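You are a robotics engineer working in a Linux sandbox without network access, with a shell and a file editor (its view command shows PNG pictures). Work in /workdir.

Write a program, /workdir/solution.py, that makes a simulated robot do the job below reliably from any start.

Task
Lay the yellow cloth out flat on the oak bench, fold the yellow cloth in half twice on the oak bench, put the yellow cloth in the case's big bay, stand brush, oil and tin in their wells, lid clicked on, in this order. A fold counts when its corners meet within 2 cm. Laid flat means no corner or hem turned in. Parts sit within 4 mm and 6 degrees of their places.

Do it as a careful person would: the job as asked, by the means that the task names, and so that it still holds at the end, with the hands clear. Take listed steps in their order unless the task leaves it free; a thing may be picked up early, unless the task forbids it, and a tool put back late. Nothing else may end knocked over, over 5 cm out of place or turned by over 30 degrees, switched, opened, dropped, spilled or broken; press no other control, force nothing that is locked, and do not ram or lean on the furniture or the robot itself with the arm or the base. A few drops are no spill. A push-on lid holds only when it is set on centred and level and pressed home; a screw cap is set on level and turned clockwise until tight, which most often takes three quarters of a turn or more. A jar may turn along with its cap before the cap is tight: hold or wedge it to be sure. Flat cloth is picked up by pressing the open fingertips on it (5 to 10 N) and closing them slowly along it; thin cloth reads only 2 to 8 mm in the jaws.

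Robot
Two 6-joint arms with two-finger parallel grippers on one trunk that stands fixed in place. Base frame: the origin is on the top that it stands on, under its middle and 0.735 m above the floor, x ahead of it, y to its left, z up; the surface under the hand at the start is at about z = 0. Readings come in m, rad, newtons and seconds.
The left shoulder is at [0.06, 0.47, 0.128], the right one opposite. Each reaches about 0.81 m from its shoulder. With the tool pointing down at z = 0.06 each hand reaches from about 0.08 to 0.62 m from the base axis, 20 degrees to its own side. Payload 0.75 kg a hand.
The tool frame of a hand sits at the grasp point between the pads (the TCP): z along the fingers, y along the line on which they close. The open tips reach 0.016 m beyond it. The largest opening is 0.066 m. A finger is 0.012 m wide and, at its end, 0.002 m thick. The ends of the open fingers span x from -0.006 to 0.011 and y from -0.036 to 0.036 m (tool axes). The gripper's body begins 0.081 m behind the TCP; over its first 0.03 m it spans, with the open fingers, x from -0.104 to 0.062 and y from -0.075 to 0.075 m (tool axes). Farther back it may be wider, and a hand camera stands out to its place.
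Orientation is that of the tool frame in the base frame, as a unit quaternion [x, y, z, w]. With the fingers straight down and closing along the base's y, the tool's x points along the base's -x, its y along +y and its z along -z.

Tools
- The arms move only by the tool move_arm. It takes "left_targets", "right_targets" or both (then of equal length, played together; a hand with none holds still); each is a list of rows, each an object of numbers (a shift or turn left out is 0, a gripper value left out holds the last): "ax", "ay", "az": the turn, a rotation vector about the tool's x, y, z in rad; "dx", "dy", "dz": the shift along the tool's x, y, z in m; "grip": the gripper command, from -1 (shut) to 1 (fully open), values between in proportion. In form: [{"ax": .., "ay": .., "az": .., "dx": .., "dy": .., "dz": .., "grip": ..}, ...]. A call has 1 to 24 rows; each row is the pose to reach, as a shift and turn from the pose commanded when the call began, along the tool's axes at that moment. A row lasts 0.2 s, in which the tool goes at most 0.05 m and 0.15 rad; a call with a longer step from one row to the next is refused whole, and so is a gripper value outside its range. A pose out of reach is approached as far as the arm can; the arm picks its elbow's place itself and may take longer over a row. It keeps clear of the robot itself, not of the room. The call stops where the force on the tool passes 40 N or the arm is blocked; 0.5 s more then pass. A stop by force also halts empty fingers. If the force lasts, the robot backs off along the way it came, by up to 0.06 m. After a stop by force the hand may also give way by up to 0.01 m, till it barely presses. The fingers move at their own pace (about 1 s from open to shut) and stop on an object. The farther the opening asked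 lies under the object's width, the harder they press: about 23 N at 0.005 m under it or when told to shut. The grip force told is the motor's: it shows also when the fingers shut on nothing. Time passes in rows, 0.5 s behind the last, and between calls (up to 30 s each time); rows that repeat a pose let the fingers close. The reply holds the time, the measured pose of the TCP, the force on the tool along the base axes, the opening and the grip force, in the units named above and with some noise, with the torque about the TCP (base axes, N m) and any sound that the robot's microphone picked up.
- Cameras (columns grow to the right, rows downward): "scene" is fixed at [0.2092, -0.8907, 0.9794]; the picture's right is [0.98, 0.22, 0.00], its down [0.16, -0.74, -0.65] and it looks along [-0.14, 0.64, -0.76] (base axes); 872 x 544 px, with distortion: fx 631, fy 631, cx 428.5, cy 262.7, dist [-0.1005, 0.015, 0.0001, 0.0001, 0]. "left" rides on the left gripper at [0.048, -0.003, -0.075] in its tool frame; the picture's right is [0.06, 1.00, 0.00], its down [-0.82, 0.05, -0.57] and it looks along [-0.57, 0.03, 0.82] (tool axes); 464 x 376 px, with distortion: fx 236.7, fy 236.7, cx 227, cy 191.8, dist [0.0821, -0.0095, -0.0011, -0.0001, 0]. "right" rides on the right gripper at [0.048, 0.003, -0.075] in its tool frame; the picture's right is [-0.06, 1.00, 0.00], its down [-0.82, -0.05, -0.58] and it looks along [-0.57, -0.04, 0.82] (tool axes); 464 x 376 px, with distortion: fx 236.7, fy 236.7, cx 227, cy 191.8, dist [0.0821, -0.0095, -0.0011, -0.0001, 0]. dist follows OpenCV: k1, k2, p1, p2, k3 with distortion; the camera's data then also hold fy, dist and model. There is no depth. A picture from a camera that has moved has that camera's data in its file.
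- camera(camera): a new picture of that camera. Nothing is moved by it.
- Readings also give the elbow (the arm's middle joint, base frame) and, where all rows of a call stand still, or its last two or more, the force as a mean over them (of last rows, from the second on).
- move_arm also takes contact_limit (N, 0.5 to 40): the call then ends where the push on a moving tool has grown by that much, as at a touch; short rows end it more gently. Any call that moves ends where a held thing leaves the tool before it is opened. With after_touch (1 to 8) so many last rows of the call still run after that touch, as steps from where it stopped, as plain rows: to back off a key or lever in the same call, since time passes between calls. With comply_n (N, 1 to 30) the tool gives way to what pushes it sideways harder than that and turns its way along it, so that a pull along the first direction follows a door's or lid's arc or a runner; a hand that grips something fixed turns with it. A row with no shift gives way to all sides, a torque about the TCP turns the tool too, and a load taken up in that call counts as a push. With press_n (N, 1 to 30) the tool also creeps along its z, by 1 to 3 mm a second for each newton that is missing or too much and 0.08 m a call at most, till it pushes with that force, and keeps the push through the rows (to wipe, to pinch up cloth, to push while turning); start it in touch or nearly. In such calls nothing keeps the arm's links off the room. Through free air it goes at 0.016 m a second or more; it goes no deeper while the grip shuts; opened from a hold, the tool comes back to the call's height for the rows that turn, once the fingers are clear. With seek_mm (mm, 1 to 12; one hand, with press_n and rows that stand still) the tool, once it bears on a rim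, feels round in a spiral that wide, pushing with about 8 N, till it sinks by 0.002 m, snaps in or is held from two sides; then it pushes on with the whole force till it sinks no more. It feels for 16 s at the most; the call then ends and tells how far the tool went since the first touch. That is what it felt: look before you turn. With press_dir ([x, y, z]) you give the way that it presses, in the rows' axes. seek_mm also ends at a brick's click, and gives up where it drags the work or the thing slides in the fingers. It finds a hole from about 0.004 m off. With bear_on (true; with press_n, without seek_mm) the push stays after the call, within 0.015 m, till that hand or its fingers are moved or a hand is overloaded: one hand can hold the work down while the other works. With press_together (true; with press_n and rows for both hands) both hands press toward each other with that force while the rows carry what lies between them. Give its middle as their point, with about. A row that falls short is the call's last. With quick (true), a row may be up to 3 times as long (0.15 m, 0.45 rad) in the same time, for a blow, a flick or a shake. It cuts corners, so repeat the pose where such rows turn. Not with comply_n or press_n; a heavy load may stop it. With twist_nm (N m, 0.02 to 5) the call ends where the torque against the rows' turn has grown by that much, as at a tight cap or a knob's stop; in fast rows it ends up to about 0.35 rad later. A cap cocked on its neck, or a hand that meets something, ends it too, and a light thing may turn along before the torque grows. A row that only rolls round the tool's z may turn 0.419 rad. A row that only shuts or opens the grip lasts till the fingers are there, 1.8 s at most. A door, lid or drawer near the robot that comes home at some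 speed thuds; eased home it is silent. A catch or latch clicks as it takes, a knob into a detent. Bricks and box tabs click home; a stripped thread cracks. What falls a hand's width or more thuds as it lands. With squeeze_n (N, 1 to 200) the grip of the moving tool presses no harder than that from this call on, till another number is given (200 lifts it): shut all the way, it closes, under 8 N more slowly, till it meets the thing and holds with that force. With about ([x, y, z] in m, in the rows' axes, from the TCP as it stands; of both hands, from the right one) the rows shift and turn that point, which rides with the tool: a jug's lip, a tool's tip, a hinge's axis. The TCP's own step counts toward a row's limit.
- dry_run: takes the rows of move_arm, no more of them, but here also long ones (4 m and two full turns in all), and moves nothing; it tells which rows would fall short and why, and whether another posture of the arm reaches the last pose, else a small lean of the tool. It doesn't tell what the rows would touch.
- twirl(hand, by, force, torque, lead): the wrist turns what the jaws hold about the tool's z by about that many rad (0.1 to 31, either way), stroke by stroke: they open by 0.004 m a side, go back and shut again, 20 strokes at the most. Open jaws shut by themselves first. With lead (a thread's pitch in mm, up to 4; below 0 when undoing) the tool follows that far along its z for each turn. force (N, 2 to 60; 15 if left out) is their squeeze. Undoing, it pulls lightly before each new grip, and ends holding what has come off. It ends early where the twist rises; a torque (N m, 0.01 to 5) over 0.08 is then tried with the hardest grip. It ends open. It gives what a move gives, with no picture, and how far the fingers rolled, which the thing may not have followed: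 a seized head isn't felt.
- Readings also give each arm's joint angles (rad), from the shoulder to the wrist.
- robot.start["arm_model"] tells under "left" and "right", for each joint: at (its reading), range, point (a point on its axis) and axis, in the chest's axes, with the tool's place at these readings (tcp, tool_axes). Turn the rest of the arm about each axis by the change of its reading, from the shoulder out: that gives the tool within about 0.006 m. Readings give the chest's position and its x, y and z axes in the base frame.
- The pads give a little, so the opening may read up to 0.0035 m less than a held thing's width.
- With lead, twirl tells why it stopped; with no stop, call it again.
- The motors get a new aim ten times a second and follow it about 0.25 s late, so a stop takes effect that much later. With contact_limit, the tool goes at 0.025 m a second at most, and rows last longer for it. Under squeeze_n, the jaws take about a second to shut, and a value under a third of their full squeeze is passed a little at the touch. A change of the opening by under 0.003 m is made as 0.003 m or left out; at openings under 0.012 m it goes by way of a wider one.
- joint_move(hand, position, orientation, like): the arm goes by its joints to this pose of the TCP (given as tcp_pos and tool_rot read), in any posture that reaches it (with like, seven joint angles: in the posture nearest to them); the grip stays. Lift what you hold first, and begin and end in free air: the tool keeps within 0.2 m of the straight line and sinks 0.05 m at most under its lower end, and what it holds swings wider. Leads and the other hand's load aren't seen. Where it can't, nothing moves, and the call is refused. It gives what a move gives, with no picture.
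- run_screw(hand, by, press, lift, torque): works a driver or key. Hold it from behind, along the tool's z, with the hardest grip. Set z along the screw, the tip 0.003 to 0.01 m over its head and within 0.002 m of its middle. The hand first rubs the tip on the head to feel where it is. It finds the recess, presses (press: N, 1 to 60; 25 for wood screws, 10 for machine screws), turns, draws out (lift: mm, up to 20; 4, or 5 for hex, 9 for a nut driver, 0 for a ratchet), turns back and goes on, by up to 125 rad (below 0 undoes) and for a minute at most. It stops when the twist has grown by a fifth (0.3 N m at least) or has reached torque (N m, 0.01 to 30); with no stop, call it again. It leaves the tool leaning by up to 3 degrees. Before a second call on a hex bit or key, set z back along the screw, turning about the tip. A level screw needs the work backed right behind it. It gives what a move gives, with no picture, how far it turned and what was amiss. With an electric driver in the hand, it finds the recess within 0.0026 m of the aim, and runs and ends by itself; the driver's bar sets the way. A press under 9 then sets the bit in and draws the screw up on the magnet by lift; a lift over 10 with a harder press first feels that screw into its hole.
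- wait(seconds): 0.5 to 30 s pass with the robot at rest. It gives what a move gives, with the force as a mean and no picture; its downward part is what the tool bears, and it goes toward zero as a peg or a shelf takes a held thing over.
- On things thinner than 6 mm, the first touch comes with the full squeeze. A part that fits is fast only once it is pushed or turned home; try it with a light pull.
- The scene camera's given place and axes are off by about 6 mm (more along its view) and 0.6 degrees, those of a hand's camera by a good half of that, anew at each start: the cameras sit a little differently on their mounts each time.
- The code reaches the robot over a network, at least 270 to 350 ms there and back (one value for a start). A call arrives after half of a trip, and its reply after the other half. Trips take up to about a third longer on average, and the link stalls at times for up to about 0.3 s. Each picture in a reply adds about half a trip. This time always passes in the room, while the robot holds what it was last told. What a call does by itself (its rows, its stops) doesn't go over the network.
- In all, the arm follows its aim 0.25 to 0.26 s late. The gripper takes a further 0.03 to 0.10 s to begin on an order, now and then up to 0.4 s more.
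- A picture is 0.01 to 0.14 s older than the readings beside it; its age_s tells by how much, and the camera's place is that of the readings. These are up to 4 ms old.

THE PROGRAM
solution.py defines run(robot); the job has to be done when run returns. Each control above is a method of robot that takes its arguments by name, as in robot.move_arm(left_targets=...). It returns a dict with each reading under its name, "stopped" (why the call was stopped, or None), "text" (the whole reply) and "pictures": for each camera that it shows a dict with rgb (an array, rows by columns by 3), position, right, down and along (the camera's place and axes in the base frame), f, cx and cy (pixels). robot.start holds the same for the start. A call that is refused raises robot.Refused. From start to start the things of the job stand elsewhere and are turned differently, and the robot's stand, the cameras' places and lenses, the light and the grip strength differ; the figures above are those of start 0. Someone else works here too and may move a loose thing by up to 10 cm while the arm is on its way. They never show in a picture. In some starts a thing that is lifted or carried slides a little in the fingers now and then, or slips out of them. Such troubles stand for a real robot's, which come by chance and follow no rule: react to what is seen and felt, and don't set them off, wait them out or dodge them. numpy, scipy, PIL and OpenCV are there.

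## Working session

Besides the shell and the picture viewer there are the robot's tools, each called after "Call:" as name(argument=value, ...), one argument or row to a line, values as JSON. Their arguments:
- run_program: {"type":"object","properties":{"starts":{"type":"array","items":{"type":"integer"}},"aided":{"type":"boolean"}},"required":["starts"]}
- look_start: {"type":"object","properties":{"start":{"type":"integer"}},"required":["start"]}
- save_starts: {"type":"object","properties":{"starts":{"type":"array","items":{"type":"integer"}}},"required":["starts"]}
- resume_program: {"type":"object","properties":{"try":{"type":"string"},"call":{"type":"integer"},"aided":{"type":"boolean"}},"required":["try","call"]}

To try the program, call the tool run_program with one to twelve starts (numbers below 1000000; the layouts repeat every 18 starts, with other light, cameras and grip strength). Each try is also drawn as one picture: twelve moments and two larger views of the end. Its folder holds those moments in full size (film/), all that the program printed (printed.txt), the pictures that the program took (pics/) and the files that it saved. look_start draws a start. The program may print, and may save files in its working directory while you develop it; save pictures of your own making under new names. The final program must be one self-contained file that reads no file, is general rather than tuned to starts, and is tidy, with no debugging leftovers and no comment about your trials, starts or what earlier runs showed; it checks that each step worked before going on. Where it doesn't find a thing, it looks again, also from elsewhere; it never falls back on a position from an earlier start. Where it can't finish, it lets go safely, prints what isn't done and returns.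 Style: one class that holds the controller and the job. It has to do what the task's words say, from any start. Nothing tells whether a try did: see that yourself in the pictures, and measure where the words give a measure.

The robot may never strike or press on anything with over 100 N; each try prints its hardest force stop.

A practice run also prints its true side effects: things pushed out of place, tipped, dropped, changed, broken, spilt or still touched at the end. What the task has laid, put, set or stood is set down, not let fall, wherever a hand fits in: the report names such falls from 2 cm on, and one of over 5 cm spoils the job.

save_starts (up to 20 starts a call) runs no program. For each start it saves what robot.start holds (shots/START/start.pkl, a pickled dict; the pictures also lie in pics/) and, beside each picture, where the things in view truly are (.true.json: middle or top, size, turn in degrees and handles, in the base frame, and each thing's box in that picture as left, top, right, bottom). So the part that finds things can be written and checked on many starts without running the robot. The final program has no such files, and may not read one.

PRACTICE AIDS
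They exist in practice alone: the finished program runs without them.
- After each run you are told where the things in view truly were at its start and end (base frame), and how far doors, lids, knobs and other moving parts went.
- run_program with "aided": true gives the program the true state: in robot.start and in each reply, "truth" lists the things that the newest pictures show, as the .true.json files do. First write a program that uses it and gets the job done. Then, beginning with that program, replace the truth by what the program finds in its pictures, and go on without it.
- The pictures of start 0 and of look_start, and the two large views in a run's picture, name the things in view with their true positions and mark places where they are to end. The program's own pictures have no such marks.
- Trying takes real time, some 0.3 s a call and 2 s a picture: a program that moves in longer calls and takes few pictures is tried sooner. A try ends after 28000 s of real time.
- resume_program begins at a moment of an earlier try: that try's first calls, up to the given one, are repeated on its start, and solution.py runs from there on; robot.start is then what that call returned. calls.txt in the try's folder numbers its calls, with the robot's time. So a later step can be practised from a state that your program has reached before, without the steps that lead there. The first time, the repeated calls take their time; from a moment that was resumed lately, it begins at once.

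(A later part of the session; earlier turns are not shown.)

```bash
cd /workdir/dev && ls -la && cat build.py ed.py hooks.py exp5.py
```

```text
total 352
drwxr-xr-x 6 agent agent   4096 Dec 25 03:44 .
drwxr-xr-x 9 agent agent   4096 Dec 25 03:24 ..
drwxr-xr-x 2 agent agent   4096 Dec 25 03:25 __pycache__
-rw-r--r-- 1 agent agent    129 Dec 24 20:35 build.py
-rw-r--r-- 1 agent agent   1397 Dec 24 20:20 cam.py
-rw-r--r-- 1 agent agent   4940 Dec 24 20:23 casefit.py
-rw-r--r-- 1 agent agent    691 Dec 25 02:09 close.py
-rw-r--r-- 1 agent agent    944 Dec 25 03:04 crops.py
-rw-r--r-- 1 agent agent    523 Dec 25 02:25 ed.py
-rw-r--r-- 1 agent agent    818 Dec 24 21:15 exp.py
-rw-r--r-- 1 agent agent   5327 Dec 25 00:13 exp2.py
-rw-r--r-- 1 agent agent   7710 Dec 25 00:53 exp3.py
-rw-r--r-- 1 agent agent   5940 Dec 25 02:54 exp4.py
-rw-r--r-- 1 agent agent    919 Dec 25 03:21 exp5.py
-rw-r--r-- 1 agent agent   1465 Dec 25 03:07 fake.py
-rw-r--r-- 1 agent agent   1157 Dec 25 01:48 foldlog.py
-rw-r--r-- 1 agent agent   4110 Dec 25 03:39 hooks.py
-rw-r--r-- 1 agent agent 102707 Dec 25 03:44 job.py
-rw-r--r-- 1 agent agent    961 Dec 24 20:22 kin.py
-rw-r--r-- 1 agent agent    760 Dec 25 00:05 kinks.py
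-rwxr-xr-x 1 agent agent    188 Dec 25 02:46 l.sh
-rwxr-xr-x 1 agent agent    289 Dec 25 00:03 lg.sh
-rw-r--r-- 1 agent agent   4384 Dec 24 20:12 lib.py
-rw-r--r-- 1 agent agent   1604 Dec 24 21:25 maps.py
-rw-r--r-- 1 agent agent   1363 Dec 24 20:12 mont.py
-rw-r--r-- 1 agent agent    565 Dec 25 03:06 moved.py
drwxr-xr-x 2 agent agent   4096 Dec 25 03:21 parts
drwxr-xr-x 2 agent agent   4096 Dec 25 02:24 parts_040
drwxr-xr-x 2 agent agent   4096 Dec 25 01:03 parts_old1
-rw-r--r-- 1 agent agent   1477 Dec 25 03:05 prof.py
-rw-r--r-- 1 agent agent    502 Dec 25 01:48 seg.py
-rw-r--r-- 1 agent agent   1285 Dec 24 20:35 show.py
-rw-r--r-- 1 agent agent    647 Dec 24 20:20 t1.py
-rw-r--r-- 1 agent agent    417 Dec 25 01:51 t10.py
-rw-r--r-- 1 agent agent    885 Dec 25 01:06 t11.py
-rw-r--r-- 1 agent agent   1242 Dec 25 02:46 t12.py
-rw-r--r-- 1 agent agent   2274 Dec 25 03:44 t13.py
-rw-r--r-- 1 agent agent   1170 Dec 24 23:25 t14.py
-rw-r--r-- 1 agent agent   1180 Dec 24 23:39 t15.py
-rw-r--r-- 1 agent agent   1714 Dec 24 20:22 t2.py
-rw-r--r-- 1 agent agent   2480 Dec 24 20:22 t3.py
-rw-r--r-- 1 agent agent   2841 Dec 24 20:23 t4.py
-rw-r--r-- 1 agent agent   2563 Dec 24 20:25 t5.py
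-rw-r--r-- 1 agent agent   1109 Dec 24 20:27 t6.py
-rw-r--r-- 1 agent agent    608 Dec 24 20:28 t7.py
-rw-r--r-- 1 agent agent   1484 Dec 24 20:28 t8.py
-rw-r--r-- 1 agent agent    950 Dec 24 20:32 t9.py
-rw-r--r-- 1 agent agent   1044 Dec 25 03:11 tcol.py
-rw-r--r-- 1 agent agent   1196 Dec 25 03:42 tcover.py
-rw-r--r-- 1 agent agent    750 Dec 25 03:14 tdet.py
-rw-r--r-- 1 agent agent    784 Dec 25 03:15 tdet2.py
-rw-r--r-- 1 agent agent    867 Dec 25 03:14 tgeo.py
-rw-r--r-- 1 agent agent   1742 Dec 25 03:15 tgeo2.py
-rw-r--r-- 1 agent agent    440 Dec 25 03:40 tin.py
-rw-r--r-- 1 agent agent    539 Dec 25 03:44 tin2.py
-rw-r--r-- 1 agent agent    535 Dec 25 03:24 trelay.py
-rw-r--r-- 1 agent agent    610 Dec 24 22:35 zoom.py
import glob
open('/workdir/dev/job.py','w').write(''.join(open(f).read() for f in sorted(glob.glob('/workdir/dev/parts/*.py'))))
def sub(p,pairs):
    p='/workdir/dev/parts/'+p; s=open(p).read()
    for a,b in pairs:
        assert s.count(a)==1,(p,a,s.count(a))
        s=s.replace(a,b)
    open(p,'w').write(s)
def between(p,start,end,new):
    p='/workdir/dev/parts/'+p; s=open(p).read(); i=s.index(start); j=s.index(end,i) if end else len(s)
    open(p,'w').write(s[:i]+new+s[j:])
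H,MO,CA,SEE,DO,FO,TS,TD,WK='00_head.py','10_motion.py','20_calib.py','30_cloth_see.py','40_cloth_do.py','45_fold.py','50_things_see.py','60_things_do.py','90_work.py'
import sys,time,pickle,copy,traceback,os; sys.path.insert(0,'/workdir/dev')
from job import *
import job as J
np.set_printoptions(precision=4, suppress=True, linewidth=170)
class Dev(Job):
    """logging wrapper: log.txt, log.pkl (views), checkpoints ck_<call>.pkl"""
    def __init__(s,robot,resume=None):
        if resume:
            s.__dict__.update(pickle.load(open(resume,'rb'))); s.robot=robot
            if 'left_tcp_pos' in robot.start: s.reading=robot.start
        else:
            s.n=0; s.truth=robot.start.get('truth'); s.start0=robot.start; Job.__init__(s,robot)
        s.views=[]; s.t0=time.time(); s.f=open('log.txt','w',buffering=1); s.tag=''
    def say(s,*a): print(f"[{s.n} t={s.reading['clock']:.0f} rt={time.time()-s.t0:.0f}]",*a,file=s.f)
    def note(s,*a): s.say(*a)
    def call(s,control,**k):
        s.n+=1; r=Job.call(s,control,**k)
        if r.get('truth'): s.truth=r['truth']
        if control!='camera':
            ex=[l[:150] for l in r['text'].split('\n') if l and not l.startswith(('left_','right_','chest','clock','left joints','right joints'))]
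            if ex: s.say('   !',ex)
        return r
    def thing(s,name):
        for t in s.truth or []:
            if t['name'].endswith(name): return t
    def look(s,camera):
        v=Job.look(s,camera); cl=s.thing('cloth')
        e={k:x for k,x in v.__dict__.items() if k in('camera','dist','lens','given','angles','opening','pos','rot','tool')}
        e.update(png=cv2.imencode('.png',v.rgb)[1],tag=s.tag or sys._getframe(1).f_code.co_name,truth=s.truth,n=s.n); s.views.append(e)
        s.say(f'  pic {len(s.views)-1} {camera} {e["tag"]}',(cl['own_corners'],cl['lies_open']) if cl else ''); s.tag=''
        return v
    def pic(s,camera,tag=''): s.tag=tag or '-'; return s.look(camera)
    def st(s,h,tag=''):
        r=s.reading; p=s.pose(h)[0]; s.say(tag,h,p,'off',((p-s.arms[h].goal[0])*1e3).round(1),'F',r[h+'_force'],'open',r[h+'_opening'],r[h+'_grip_force'])
    def cal(s):
        """cached calibration"""
        import hashlib
        key=hashlib.md5(np.round(s.start0['pictures']['scene']['position'],4).tobytes()+np.round(s.start0['left_tcp_pos'],2).tobytes()).hexdigest()[:8]
        f=f'/workdir/cache/{key}.pkl'
        if os.path.exists(f):
            s.__dict__.update(pickle.load(open(f,'rb')))
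            for h in HANDS: s.sync(h)
            s.park(*HANDS)
        else:
            s.calibrate()
            s.say([(x.view.camera[0],len(x.points),round(float(np.sqrt(np.mean(s.misfit(x,s.case,None)**2))),1)) for x in s.sightings if x.thing=='case'])
            for x in s.sightings:
                for k in ('rgb','light','redness','yellowness','case_red','robot'): x.view.__dict__.pop(k,None)
            pickle.dump({k:getattr(s,k) for k in ('errors','case','wood','sightings')},open(f,'wb'))
            s.park(*HANDS)
        s.say('case',s.case); [s.say(k,(v*1e3).round(0)) for k,v in s.errors.items()]
    def state(s):
        d={k:v for k,v in s.__dict__.items() if k not in('robot','views','f','t0')}
        return d
    def ck(s,tag=''):
        pickle.dump(s.state(),open(f'ck_{s.n}.pkl','wb')); s.say('CHECKPOINT',tag,s.n)
    def finish(s):
        d=s.state(); d['sightings']=[]
        pickle.dump(dict(views=s.views,state=d),open('log.pkl','wb')); s.say('END')
def launch(cls,robot,resume=None):
    s=cls(robot,resume)
    try: s.work()
    except Exception: traceback.print_exc(file=s.f); print(traceback.format_exc().strip().split("\n")[-1][:100])
    finally: s.finish()
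class Off(Job):
    """offline replay of logged views"""
    def __init__(s,run):
        L=pickle.load(open(f'/workdir/runs/{run}/log.pkl','rb')); s.__dict__.update(L['state']); s.L=L['views']
    def note(s,*a): print(*a)
    def view(s,i,relocate=True):
        e=s.L[i]; v=SimpleNamespace(**e); v.rgb=cv2.imdecode(e['png'],1)
        if relocate: s.locate(v,s.errors[v.camera])
        s.colour(v); return v
    def thing(s,name,i=None):
        for e in (s.L if i is None else [s.L[i]]):
            for t in e['truth'] or []:
                if t['name'].endswith(name): return t
from exp4 import *
class P(M):
    def tt(s,plan,tag):
        name=plan.name
        try: t=s.tr(name)
        except Exception: return s.say('no truth',name)
        f=at(t['centre'],t['foot_top_z'][0]); line=f'{tag} {name} true {mm(f)} tilt {t["tilt"]} model {mm(s.held_foot(plan))} open {s.opening(plan.hand)} F {s.reading[plan.hand+"_force"]}'
        c=s.thing('care case')
        if c and f[1]<-.15:
            cs=np.r_[c['centre'][:2],np.radians(c['yaw']+90)]
            if name=='lid' and s.thing('wax tin'): g=np.array(s.thing('wax tin')['centre'])
            else: g=s.from_case([*WELLS[name if name!='lid' else 'tin'][:2],0],cs)
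            line+=f' OFF {mm((f-g)[:2])} case {mm(cs[:2])},{c["yaw"]}'
        s.say(line)
    def things(s):
        for n in THINGS:
            t=s.thing(FULL[n]); s.say('  final',n,t and (mm(t['centre']),t['tilt'],t['foot_top_z']),'model',mm(s.feet.get(n,np.zeros(3))))
```

```bash
cd /workdir/dev && cat parts/00_head.py
```

```text
"""Lay out and fold the cloth, then pack cloth, brush, oil and tin into the care case.

The joint readings are off by some degrees, so the program first calibrates both arms and all
cameras on the case. From then on every pose is the true pose of the middle between the fingertips.
"""
from itertools import combinations, product
from types import SimpleNamespace

import cv2
import numpy as np
from scipy.ndimage import gaussian_filter1d, map_coordinates, minimum_filter1d
from scipy.optimize import least_squares
from scipy.spatial.transform import Rotation

HANDS = ("left", "right")
UP = np.array([0.0, 0.0, 1.0])

# The robot.
TIP = np.array([0.003, 0.0, 0.016])  # middle between the fingertips, tool frame
OPEN = 0.066
FINGERS_DOWN = np.diag([-1.0, 1.0, -1.0])
VIEW_ANGLE = 0.38  # between the fingers' direction and the camera's best line of sight
ELBOW_LIMIT = 0.555  # the bench stands in a corner: an elbow's y stays under this
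# Balls (x, y, z, radius; from the fingertips, tool axes) that enclose a gripper.
GRIPPER = np.array([[0, 0, -0.014, 0.018], [0.047, 0, -0.098, 0.018], [-0.085, 0, -0.125, 0.034], [-0.04, 0, -0.135, 0.025],
                    [0, 0, -0.16, 0.04], [0, 0, -0.215, 0.045]]
                   + [[0, side * y, z, radius] for side in (1, -1) for y, z, radius in
                      ((0.022, -0.04, 0.026), (0.03, -0.075, 0.027), (0.052, -0.108, 0.028), (0.018, -0.112, 0.033))])
MAST_RADIUS = 0.05  # the trunk's mast stands on the origin
SHOULDERS = {"left": np.array([0.06, 0.47]), "right": np.array([0.06, -0.47])}
# Spread of an arm's errors: joint offsets, base shift, turn and shift of the camera on its mount.
ARM_SPREAD = np.r_[np.radians([2, 1, 1, 3, 2, 2]), [0.005] * 3, [0.007] * 3, [0.004] * 3]
SCENE_SPREAD = np.r_[[0.012] * 3, [0.008] * 3]

# The bench.
BACK_WALL = 0.61
BENCH_MIDDLE, BENCH_HALF = np.array([0.19, 0.03]), np.array([0.35, 0.57])  # of the part where things may stand
# Where (x, y, yaw) the left hand looks for the things from; the right one's places are mirrored.
LOOKOUTS = ((0.25, 0.25, -1.6), (0.25, 0.2, 1.6), (0.3, 0.35, 0.8), (0.25, 0.1, 0.8), (0.35, 0.4, -2.8), (0.15, 0.25, -2.8),
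            (0.25, 0.2, -2.0), (0.3, 0.35, 0.4), (0.35, 0.15, -0.8))
STORE_SPOTS = [np.array(spot) for spot in product(np.arange(0.24, 0.48, 0.025), (0.4, 0.45, 0.5))]
RELAY_SPOTS = ((0.22, -0.02), (0.3, 0.0), (0.2, 0.06), (0.3, 0.05))  # which both hands reach

# The case in its own frame: x points from the wells to the big bay.
CASE_HALF = (0.158, 0.114)
CASE_WALL, CASE_RIM, CASE_FLOOR, CASE_BLOCK = 0.004, 0.031, 0.004, 0.020
BAY_MIDDLE = np.array([0.047, 0.0, CASE_FLOOR])
WELLS = {"brush": (-0.1115, -0.068, 0.022), "oil": (-0.1115, -0.005, 0.016), "tin": (-0.1115, 0.065, 0.027)}

# The things: radius, height, and the height and width at which the fingertips take them. They are known by their level rims:
# height, radius, the arc that shows (rad, to both sides of the camera) and the tone inside. `base` shows when they are held.
THINGS = {"tin": SimpleNamespace(radius=0.026, height=0.025, hold=0.017, width=0.052,
                                 rims=((0.025, 0.0244, 0.1, 1.45, "wax"), (0.025, 0.0244, 1.7, 3.05, "wax")),
                                 base=((0.0, 0.026, 0.05, 0.9, "bright"),)),
          "lid": SimpleNamespace(radius=0.0285, height=0.012, hold=0.004, width=0.057,
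                                 rims=((0.012, 0.0281, 0.1, 1.45, "blue"), (0.012, 0.0281, 1.7, 3.05, "blue")),
                                 base=((0.012, 0.0281, 0.05, 1.0, "blue"),)),
          "oil": SimpleNamespace(radius=0.015, height=0.080, hold=0.035, width=0.030,
                                 rims=((0.08, 0.009, 1.3, 3.05, "grey"), (0.05, 0.0147, 1.2, 1.9, "amber")),
                                 base=((0.0, 0.015, 0.05, 0.9, "amber"),)),
          "brush": SimpleNamespace(radius=0.021, height=0.064, hold=0.04, width=0.027,
                                   rims=((0.0157, 0.021, 0.05, 0.6, "wood"), (0.0157, 0.021, 0.6, 1.1, "wood"),
                                         (0.0, 0.0208, 0.05, 1.0, "bristle")),
                                   base=((0.0157, 0.021, 0.05, 0.9, "bright"),))}
LID_SEAT = 0.016  # of the lid's lower rim over the tin's foot, once it has clicked

# The cloth.
LAYER, PRESSED_LAYER = 0.002, 0.00115  # its thickness
ROUNDS = 10  # of spreading and folding, at the most
CLOTH_SPOT = np.array([0.29, 0.045])  # the middle of the bench, where both hands reach
MAP_RANGE = ((-0.1, 0.63), (-0.42, 0.48))  # of the bench, mapped at 1 mm
# Hand positions (x, z) that lay hanging cloth down toward the robot and away from it; the hem is dragged straight first.
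LAY_NEAR = ((0.55, 0.335), (0.52, 0.3), (0.39, 0.25), (0.31, 0.19), (0.22, 0.09), (0.17, 0.025), (0.145, 0.011))
LAY_FAR = ((0.11, 0.335), (0.125, 0.3), (0.25, 0.252), (0.32, 0.19), (0.405, 0.09), (0.45, 0.025), (0.475, 0.011))
CORNER_SPOTS = ((0.004, 0.004), (0.016, 0.012))  # where a released corner is pressed flat, forward and outward of the pinch
EDGE_SPOTS = ((0.008, 0.0), (0.022, 0.008), (0.034, 0.016))  # the same for an edge
# The folds: layers held, distance between the hands, where they turn back, the cloth's width, and how far the left hand ends
# behind and to the right of the corner beneath. The first fold leaves the upper layer a little to the left, because as the
# outer layer of the second fold it comes to lie short.
FOLDS = (SimpleNamespace(layers=1, span=0.278, back=(0.145, 0.11), width=0.305, looking=1.35, inset=(0.025, 0.006)),
         SimpleNamespace(layers=2, span=0.114, back=(0.15, -0.035), width=0.15, looking=0.8, inset=(0.042, 0.015)))


class Unfinished(Exception):
    """A step could not be done."""


def turn(vector):
    """Rotation matrix of a rotation vector."""
    return cv2.Rodrigues(np.asarray(vector, float))[0]


def turn_of(matrix):
    """Rotation vector of a rotation matrix."""
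    return Rotation.from_matrix(matrix).as_rotvec()


def about_y(angle):
    c, s = np.cos(angle), np.sin(angle)
    return np.array([[c, 0, s], [0, 1, 0], [-s, 0, c]])


def about_z(angle):
    c, s = np.cos(angle), np.sin(angle)
    return np.array([[c, -s, 0], [s, c, 0], [0, 0, 1]])


def unit(vector):
    vector = np.asarray(vector, float)
    return vector / (np.linalg.norm(vector, axis=-1, keepdims=True) + 1e-12)


def norm(vector):
    return np.linalg.norm(vector, axis=-1)


def heading(vector):
    return float(np.arctan2(vector[1], vector[0]))


def along(angle):
    return np.array([np.cos(angle), np.sin(angle)])


def wrap(angle):
    return (angle + np.pi) % (2 * np.pi) - np.pi


def at(xy, z):
    return np.array([xy[0], xy[1], z], float)


def hand_down(yaw, lean=(0.0, 0.0)):
    """Fingers down and closing across `yaw`, which the camera faces; `lean` tips them that way (rad)."""
    return turn([lean[1], -lean[0], 0.0]) @ about_z(yaw) @ FINGERS_DOWN


def hand_viewing(tip, target, yaw):
    """A hand at `tip` whose camera has `target` in the clear part of its picture, short of the fingers."""
    way = np.asarray(target) - tip
    aside = VIEW_ANGLE - np.arctan2(0.048, norm(way) + 0.091)
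    return hand_down(yaw, unit(way[:2]) * np.arctan2(norm(way[:2]), -way[2])) @ about_y(aside)


def project(view, points):
    """Pixels at which a view shows points of the base frame."""
    local = (np.asarray(points, float) - view.pos) @ view.rot
    depth = np.maximum(local[..., 2], 1e-3)
    x, y = local[..., 0] / depth, local[..., 1] / depth
    r2 = np.minimum(x * x + y * y, 3.0)
    k1, k2, p1, p2, k3 = view.dist
    radial = 1 + r2 * (k1 + r2 * (k2 + r2 * k3))
    u = x * radial + 2 * p1 * x * y + p2 * (r2 + 2 * x * x)
    v = y * radial + 2 * p2 * x * y + p1 * (r2 + 2 * y * y)
    return np.stack([view.lens[0, 0] * u + view.lens[0, 2], view.lens[1, 1] * v + view.lens[1, 2]], -1)


def on_plane(view, pixels, z):
    """Points at height z that a view shows at these pixels."""
    flat = cv2.undistortPoints(np.asarray(pixels, float).reshape(-1, 1, 2), view.lens, view.dist).reshape(-1, 2)
    rays = np.c_[flat, np.ones(len(flat))] @ view.rot.T
    return view.pos + rays * ((z - view.pos[2]) / np.minimum(rays[:, 2], -1e-3))[:, None]


def sample(image, pixels, outside=0.0):
    return map_coordinates(image, [pixels[..., 1], pixels[..., 0]], order=1, cval=outside, output=np.float32)


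def in_picture(view, pixels, margin=3):
    height, width = view.rgb.shape[:2]
    return ((pixels > margin) & (pixels < [width - 1 - margin, height - 1 - margin])).all(-1)


def grid(x_range, y_range, step, z):
    """Points of a level plane as an array [ix, iy, 3]."""
    x, y = np.meshgrid(np.arange(*x_range, step), np.arange(*y_range, step), indexing="ij")
    return np.stack([x, y, np.full_like(x, z)], -1)


def around(point, reach, step):
    """Level points in a square round a point."""
    span = (-reach, reach + step / 2)
    return point + grid(span, span, step, 0.0).reshape(-1, 3)


def ramp(values, zero, one):
    return np.clip((values - zero) / (one - zero), 0, 1)


def disc(radius):
    return cv2.getStructuringElement(cv2.MORPH_ELLIPSE, (2 * radius + 1, 2 * radius + 1))


def edge_line(start, end, outward, count):
    """Points along a straight edge, its direction there, and the way to its outer side."""
    points = np.linspace(start, end, count)
    return np.stack([points, np.tile(unit(np.subtract(end, start)), (count, 1)), np.tile(outward, (count, 1))])


def edge_ring(middle, radius, count):
    """The same for a level circle."""
    angles = np.linspace(0, 2 * np.pi, count, endpoint=False)
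    outward = np.c_[np.cos(angles), np.sin(angles), np.zeros(count)]
    return np.stack([middle + radius * outward, np.cross(UP, outward), outward])


def find_edges(view, edges, image, reach, least, gate=None):
    """Where `image` rises most toward the outer side of each model edge point, within `reach` pixels.

    Returns which points were found, their pixels and the edge normals in the picture.
    """
    points, tangents, outward = edges
    pixels = project(view, points)
    ways = unit(project(view, points + 1e-3 * tangents) - pixels)
    normals = np.c_[-ways[:, 1], ways[:, 0]]
    normals *= np.sign(((project(view, points + 1e-3 * outward) - pixels) * normals).sum(1))[:, None]
    steps = np.arange(-reach, reach + 0.1, 0.5)
    across = normals[:, None]
    spots = pixels[:, None] + across * steps[:, None]
    rise = (sample(image, spots + across) - sample(image, spots - across)) * in_picture(view, spots)
    if gate is not None:
        rise *= gate(spots, across)
    rows, best = np.arange(len(points)), rise.argmax(1)
    inner = np.clip(best, 1, len(steps) - 2)
    before, peak, after = (rise[rows, inner + k] for k in (-1, 0, 1))
    shift = steps[inner] + 0.5 * np.clip(0.5 * (before - after) / np.minimum(before - 2 * peak + after, -1e-6), -1, 1)
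    found = (best == inner) & (peak > least) & (before > 0) & (after > 0) & ((points - view.pos) @ view.rot[:, 2] > 0.02)
    return found, pixels + normals * shift[:, None], normals


def balls(tip, rotation):
    return tip + GRIPPER[:, :3] @ rotation.T


def hands_gap(one, another):
    """Clear distance between two grippers at these poses."""
    return (norm(balls(*one)[:, None] - balls(*another)) - GRIPPER[:, 3] - GRIPPER[:, 3:]).min()


def room_gap(tip, rotation):
    """Clear distance of a gripper from the mast, the shoulders and the wall behind the bench."""
    middles = balls(tip, rotation)
    body = tip + rotation @ [-0.021, 0.0, -0.11]
    local = (np.array([at(shoulder, min(body[2], 0.19)) for shoulder in SHOULDERS.values()]) - body) @ rotation
    return min((np.minimum(norm(middles[:, :2]) - MAST_RADIUS, BACK_WALL - middles[:, 0]) - GRIPPER[:, 3]).min(),
               norm(np.maximum(np.abs(local) - [0.083, 0.075, 0.015], 0.0)).min() - 0.062)


def finger_points(tip, rotation, opening):
    """Points on the outer sides of the fingers."""
    outline = np.array([[x, side * (opening / 2 + y), z] for side in (1, -1) for x in (-0.006, 0.006)
                        for y, z in ((0.002, 0.0), (0.014, -0.011), (0.026, -0.021), (0.036, -0.03), (0.045, -0.038))])
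    return tip + outline @ rotation.T


def other(hand):
    return HANDS[hand == "left"]


def map_points(cells):
    """Base-frame x, y of (row, column) cells of the bench's map."""
    return np.asarray(cells) * 0.001 + [MAP_RANGE[0][0], MAP_RANGE[1][0]]


def resample(outline, step=0.001):
    """A closed outline with evenly spaced points."""
    closed = np.vstack([outline, outline[:1]])
    run = np.r_[0, np.cumsum(norm(np.diff(closed, axis=0)))]
    even = np.arange(0, run[-1], step)
    return np.c_[np.interp(even, run, closed[:, 0]), np.interp(even, run, closed[:, 1])]


def tip_angles(outline, reach):
    """Inner angle at each point of an anticlockwise outline, between the points `reach` steps before and after."""
    ahead, behind = np.roll(outline, -reach, 0) - outline, np.roll(outline, reach, 0) - outline
    return np.arctan2(cross(ahead, behind), (ahead * behind).sum(1)) % (2 * np.pi)


def cloth_tip(point, inward, layers=1, pointed=True, score=0.0):
    """A place on the cloth's outline to pinch at, with the outer finger coming down `outside` beyond it."""
    return SimpleNamespace(point=point, inward=inward, layers=layers, pointed=pointed, score=score,
                           opening={1: 0.042, 2: 0.05, 4: 0.056}[layers], outside=0.01 if layers == 1 else 0.009)


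def cross(a, b):
    return a[..., 0] * b[..., 1] - a[..., 1] * b[..., 0]
```

```bash
cd /workdir/dev && cat parts/10_motion.py
```

```text
class Job:
    """The controller and the job."""

    def __init__(self, robot):
        self.robot = robot
        self.reading = robot.start
        self.arms = {hand: self.describe_arm(hand) for hand in HANDS}
        self.errors = {"left": np.zeros(15), "right": np.zeros(15), "scene": np.zeros(6)}
        self.sightings = []
        self.wood = {}
        self.case = None
        self.places = {}
        self.feet = {}
        self.packed = []
        self.heap = None
        self.retry = False
        self.heard = ""
        self.done = []
        self.missed = []
        self.chance = np.random.default_rng(0)
        self.last_round = SimpleNamespace(points=[], edge=False, area=0.0)
        self.floor = dict.fromkeys(HANDS, 0.0)

    # ------------------------------------------------------------------ kinematics

    def describe_arm(self, hand):
        """Link sizes, joint ranges, camera mount and command state of one arm."""
        model = self.robot.start["arm_model"][hand]
        points = np.array(model["point"])
        sense = np.sign(model["axis"][0][2])
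        upper = points[3] - points[1]
        crank = np.arcsin(upper[:2] @ along(sense * model["at"][0]) / norm(upper)) - model["at"][1]
        zero = np.array([0, crank, -crank, 0, 0, 0])
        position, rotation = self.read_tool(hand)
        picture = self.robot.start["pictures"][hand]
        camera_axes = np.column_stack([picture["right"], picture["down"], picture["along"]])
        return SimpleNamespace(
            shoulder=points[1] + self.robot.start["chest position"],
            links=(norm(upper), norm(points[5] - points[3]), norm(model["tcp"] - points[5])),
            signs=np.array([sense, 1, 1, sense, 1, sense]),
            zero=zero,
            limits=np.array(model["range"])[[0, 1, 3, 4, 5, 6]] + zero[:, None],
            mount=(rotation.T @ (picture["position"] - position), turn(turn_of(rotation.T @ camera_axes))),
            command=(position, rotation),
            drift=np.zeros(6),
            goal=None,
        )

    def read_tool(self, hand):
        rotation = Rotation.from_quat(self.reading[f"{hand}_tool_rot"]).as_matrix()
        return np.array(self.reading[f"{hand}_tcp_pos"]), rotation

    def forward(self, hand, angles):
        """TCP pose at these joint angles."""
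        arm = self.arms[hand]
        waist = about_z(angles[0])
        upper, fore = waist @ about_y(angles[1]), waist @ about_y(angles[1] + angles[2])
        tool = fore @ about_z(angles[3]) @ about_y(angles[4]) @ about_z(angles[5])
        return arm.shoulder + np.column_stack([upper[:, 2], fore[:, 2], tool[:, 2]]) @ arm.links, tool

    def inverse(self, hand, position, rotation):
        """Joint angles for a TCP pose, elbow up and wrist unflipped."""
        arm = self.arms[hand]
        upper, fore, tool = arm.links
        wrist = position - tool * rotation[:, 2] - arm.shoulder
        waist = heading(wrist)
        elbow = np.arccos(np.clip((wrist @ wrist - upper**2 - fore**2) / (2 * upper * fore), -1, 1))
        lift = np.arctan2(norm(wrist[:2]), wrist[2]) - np.arctan2(fore * np.sin(elbow), upper + fore * np.cos(elbow))
        rest = (about_z(waist) @ about_y(lift + elbow)).T @ rotation
        return np.array([waist, lift, elbow, np.arctan2(rest[1, 2], rest[0, 2]),
                         np.arccos(np.clip(rest[2, 2], -1, 1)), np.arctan2(rest[2, 1], -rest[2, 0])])

    def true_tool(self, hand, angles, errors):
        position, rotation = self.forward(hand, angles + errors[:6])
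        return position + errors[6:9], rotation

    def pose(self, hand):
        """True pose of the fingertips."""
        position, rotation = self.true_tool(hand, self.inverse(hand, *self.read_tool(hand)), self.errors[hand])
        return position + rotation @ TIP, rotation

    def angles_for(self, hand, tip, rotation):
        """Joint readings at which the fingertips truly have this pose."""
        errors = self.errors[hand]
        return self.inverse(hand, tip - rotation @ TIP - errors[6:9], rotation) - errors[:6]

    def slack(self, hand, tip, rotation):
        """How far (rad) this pose keeps the joints from their ends, the arm from a stretch, the elbow from the room."""
        arm = self.arms[hand]
        angles = self.angles_for(hand, tip, rotation)
        elbow = arm.shoulder[1] + arm.links[0] * np.sin(angles[0]) * np.sin(angles[1])
        return min((angles - arm.limits[:, 0]).min(), (arm.limits[:, 1] - angles).min(),
                   angles[2] - 0.3, angles[4] - 0.2, 1.7 - abs(angles[3]), (ELBOW_LIMIT - elbow) / arm.links[0] + 0.05)

    def reachable(self, hand, tip, rotation, margin=0.1):
        """This rotation, leant to or from the shoulder as far as the arm needs it to hold the fingertips there."""
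        axis = np.cross(unit(at(np.asarray(tip)[:2] - SHOULDERS[hand], 0.0)), UP)
        best = (-np.inf, rotation)
        for lean, side in product(np.arange(0, 1.0, 0.05), (1, -1)):
            leant = turn(side * lean * axis) @ rotation
            best = max(best, (self.slack(hand, tip, leant), leant), key=lambda entry: entry[0])
            if best[0] > margin:
                break
        return best[1]

    def upright(self, hand, tip, yaw, lean=(0.0, 0.0)):
        """Fingers as nearly down as the arm can hold them there."""
        return self.reachable(hand, tip, hand_down(yaw, lean))

    def opening(self, hand):
        return self.reading[f"{hand}_opening"]

    # ------------------------------------------------------------------ motion

    def call(self, control, **arguments):
        reply = getattr(self.robot, control)(**arguments)
        if "left_tcp_pos" in reply:
            self.reading = reply
            self.heard += reply["text"].partition("heard:")[2]
        return reply

    def between(self, hand, start, end, count):
        """`count` poses on the straight way from one pose to another; big turns follow the joints."""
        first, last = self.angles_for(hand, *start), self.angles_for(hand, *end)
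        change = turn_of(start[1].T @ end[1])
        poses = []
        for share in np.arange(1, count + 1) / count:
            if abs(last[5] - first[5]) > 2.0 or norm(change) > 2.0:
                rotation = self.true_tool(hand, first + share * (last - first), self.errors[hand])[1]
            else:
                rotation = start[1] @ turn(share * change)
            poses.append((start[0] + share * (end[0] - start[0]), rotation))
        return poses

    def rows_needed(self, hand, start, end, step):
        rotations = [start[1]] + [rotation for _, rotation in self.between(hand, start, end, 6)]
        sweep = 6 * max(norm(turn_of(a.T @ b)) for a, b in zip(rotations, rotations[1:]))
        return max(1, int(np.ceil(max(norm(end[0] - start[0]) / step, sweep / 0.125))))

    def command_for(self, hand, angles, before):
        """Pose to command so that the soft joints, coming from `before`, end at `angles`."""
        arm = self.arms[hand]
        arm.drift = np.clip(arm.drift + (angles - before) / 0.004, -1, 1)
        out = np.sin(angles[1])
        sag = np.array([0, 0.013 + 0.014 * out, 0.007, 0, 0, 0])
        friction = np.array([0.002, 0.011 + 0.007 * out, 0.005, 0.001, 0.002, 0.002])
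        return self.forward(hand, angles - sag + friction * arm.drift)

    def move(self, ways, step=0.04, free=True, **options):
        """Take the hands together through waypoints: {hand: [(tip, rotation[, opening]), ...]}.

        `free` says that nothing holds the hands back (or along which axes): what they end off by is fed into the next move.
        Returns why the move stopped early, or None.
        """
        poses = {hand: [self.pose(hand)] for hand in ways}
        openings = {hand: [] for hand in ways}
        for points in zip(*ways.values()):
            ends = {hand: (np.asarray(point[0], float), point[1]) for hand, point in zip(ways, points)}
            count = max(self.rows_needed(hand, poses[hand][-1], ends[hand], step) for hand in ways)
            for hand, point in zip(ways, points):
                poses[hand] += self.between(hand, poses[hand][-1], ends[hand], count)
                openings[hand] += [point[2] if len(point) > 2 else None] * count
        commands = {}
        for hand in ways:
            angles = [self.angles_for(hand, *pose) for pose in poses[hand]]
            commands[hand] = [(*self.command_for(hand, now, before), opening)
                              for before, now, opening in zip(angles, angles[1:], openings[hand])]
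            self.arms[hand].goal = poses[hand][-1]
        stopped = self.send(commands, **options)
        if not stopped:
            for hand in ways:
                arm = self.arms[hand]
                off = (self.pose(hand)[0] - arm.goal[0]) * free
                if norm(off) < 0.03:
                    arm.command = (arm.command[0] + 0.7 * off, arm.command[1])
        return stopped

    def send(self, commands, **options):
        """Play commanded TCP poses {hand: [(position, rotation, opening), ...]} as rows of move_arm."""
        rows = {hand: [] for hand in commands}
        last = {hand: self.arms[hand].command for hand in commands}
        for targets in zip(*commands.values()):
            changes = {hand: (target[0] - last[hand][0], turn_of(last[hand][1].T @ target[1]))
                       for hand, target in zip(commands, targets)}
            count = max(int(max(norm(shift) / 0.048, norm(spin) / 0.145)) + 1 for shift, spin in changes.values())
            for hand, target in zip(commands, targets):
                shift, spin = changes[hand]
                rows[hand] += [(last[hand][0] + shift * k / count, last[hand][1] @ turn(spin * k / count), target[2])
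                               for k in range(1, count + 1)]
                last[hand] = target[:2]
        total = len(next(iter(rows.values())))
        size = int(np.ceil(total / np.ceil(total / 22)))
        for first in range(0, total, size):
            part = {hand: rows[hand][first:first + size] for hand in rows}
            reply = self.call("move_arm", **options,
                              **{f"{hand}_targets": [self.row(hand, *row) for row in part[hand]] for hand in part})
            for hand in part:
                self.track_command(hand, part[hand], reply)
            if reply["stopped"] or "hand out of reach" in reply["text"]:
                return reply["stopped"] or "out of reach"
        return None

    def row(self, hand, position, rotation, opening):
        origin, axes = self.arms[hand].command
        values = np.r_[axes.T @ (position - origin), turn_of(axes.T @ rotation)]
        row = dict(zip(("dx", "dy", "dz", "ax", "ay", "az"), values.tolist()))
        if opening is not None:
            row["grip"] = float(np.clip(2 * opening / OPEN - 1, -1, 1))
        return row

    def track_command(self, hand, rows, reply):
        """Keep track of the commanded pose, which the readings do not tell."""
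        arm = self.arms[hand]
        if f"{hand} hand out of reach" in reply["text"]:
            arm.command = self.read_tool(hand)
        elif reply["stopped"]:
            position, rotation = self.read_tool(hand)
            corners = [arm.command] + [row[:2] for row in rows]
            passed = [(a[0] + share * (b[0] - a[0]), a[1] @ turn(share * turn_of(a[1].T @ b[1])))
                      for a, b in zip(corners, corners[1:]) for share in np.linspace(0, 1, 9)]
            nearest = min(passed, key=lambda pose: norm(pose[0] - position) + 0.1 * norm(turn_of(pose[1].T @ rotation)))
            arm.command = nearest if norm(nearest[0] - position) < 0.02 else (position, rotation)
        else:
            arm.command = rows[-1][:2]

    def go(self, hand, *points, **options):
        """One hand through waypoints."""
        return self.move({hand: list(points)}, **options)

    def route(self, hand, start, end, height):
        """Waypoints from one pose to another: up to `height`, round the shoulder, and down."""
        shoulder = SHOULDERS[hand]
        ways = [tip[:2] - shoulder for tip, _ in (start, end)]
        first, last = (np.array([norm(way), heading(way), max(tip[2], height)]) for way, (tip, _) in zip(ways, (start, end)))
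        count = max(1, int(np.ceil(max(norm(ways[1] - ways[0]) / 0.12, abs(last[1] - first[1]) / 0.35))))
        points = []
        for (radius, angle, z), (_, turned) in zip(np.linspace(first, last, count + 1),
                                                   [start] + self.between(hand, start, end, count)):
            point = at(shoulder + radius * along(angle), z)
            points.append((point, self.reachable(hand, point, turned, 0.05)))
        return points[int(start[0][2] > height - 0.005):len(points) - int(end[0][2] > height - 0.005)] + [end]

    def clearance(self, points, spare=None):
        """Least distance of points from the case, the heap of cloth and the things on the bench, but for `spare`.

        A fourth column makes the points balls of that radius.
        """
        points, radii = points[:, :3], points[:, 3:].sum(1)
        gaps = [np.maximum(norm(points[:, :2] - foot[:2]) - THINGS[name].radius, points[:, 2] - foot[2] - THINGS[name].height) - radii
                for name, foot in self.feet.items() if name != spare and (name, spare) != ("tin", "lid")]
        if self.case is not None:
            local = np.abs((points - at(self.case, 0.0)) @ about_z(self.case[2]))
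            outside = (local[:, :2] - CASE_HALF).max(1)
            gaps.append(np.minimum(np.maximum(np.abs(outside + CASE_WALL / 2) - CASE_WALL / 2, points[:, 2] - CASE_RIM),
                                   np.maximum(outside, points[:, 2] - CASE_FLOOR)) - radii)
        if self.heap is not None:
            cells = (points[:, :2] - map_points((0, 0))) * 1000
            gaps.append(np.maximum(np.maximum(sample(self.heap, cells[:, ::-1], 1.0), points[:, 2] - 0.035) - radii, 0.002))
        return min((gap.min() for gap in gaps), default=1.0)

    def things_gap(self, tip, rotation, opening, spare=None):
        """The clearance of a gripper."""
        return min(self.clearance(np.c_[balls(tip, rotation), GRIPPER[:, 3]][1:], spare),
                   self.clearance(finger_points(tip, rotation, opening), spare))

    def way_gap(self, hand, points):
        """Least clearance of a hand, once under way, along these waypoints."""
        there = self.pose(other(hand))
        poses = [self.pose(hand)]
        for point in points:
            poses += self.between(hand, poses[-1], point, 3)
        return min(min(hands_gap(pose, there) - 0.01, room_gap(*pose), self.things_gap(*pose, OPEN),
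                       self.slack(hand, *pose) + 0.01) for pose in poses[1:])

    def travel(self, hand, tip, rotation, opening=None, height=0.14, **options):
        """One hand to a pose, over whatever stands on the bench and round the other hand."""
        start, end = self.pose(hand), (np.asarray(tip, float), rotation)
        way = self.route(hand, start, end, height)
        gap = self.way_gap(hand, way)
        wanted = min(0.012, self.way_gap(hand, [start]), hands_gap(end, self.pose(other(hand))) - 0.01,
                     room_gap(*end), self.things_gap(*end, OPEN)) - 0.003
        for reach, rise, angle in product((0.07, 0.14), (0.02, 0.1), np.arange(8) * np.pi / 4):
            if gap >= wanted:
                break
            shift = at(reach * along(angle), rise)
            leave, arrive = (start[0] + shift, start[1]), (end[0] + shift, end[1])
            for detour in ([leave] + self.route(hand, leave, end, height), self.route(hand, start, arrive, height) + [end]):
                gap, way = max((gap, way), (self.way_gap(hand, detour), detour), key=lambda entry: entry[0])
        if gap < wanted:
            self.note("tight way", hand, round(gap, 3), start[0], end[0], np.min([[hands_gap(p, self.pose(other(hand))), room_gap(*p), self.things_gap(*p, OPEN), self.slack(hand, *p)] for p in way], axis=0), self.angles_for(hand, *start), self.angles_for(hand, *end))
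        return self.go(hand, *[(*point, opening) for point in way], **options)

    def settle(self, *hands, within=0.001, tries=3):
        """Trim the hands onto their goals."""
        for _ in range(tries):
            off = [hand for hand in hands if norm(self.pose(hand)[0] - self.arms[hand].goal[0]) > within]
            if not off:
                return
            self.move({hand: [self.arms[hand].goal] for hand in off})

    def set_jaws(self, hands, openings, **options):
        """Run the jaws through these openings while the hands keep their commanded poses."""
        return self.send({hand: [(*self.arms[hand].command, opening) for opening in openings] for hand in hands},
                         **options)

    def sync(self, hand):
        """Make the commanded pose known by a joint move to where the hand is."""
        arm = self.arms[hand]
        position, rotation = self.read_tool(hand)
        joints = np.insert((self.inverse(hand, position, rotation) - arm.zero) * arm.signs, 2, 0.0)
        try:
            self.call("joint_move", hand=hand, position=position.tolist(),
                      orientation=Rotation.from_matrix(rotation).as_quat().tolist(), like=joints.tolist())
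        except self.robot.Refused:
            pass
        arm.command = (position, rotation)
        arm.goal = self.pose(hand)
```

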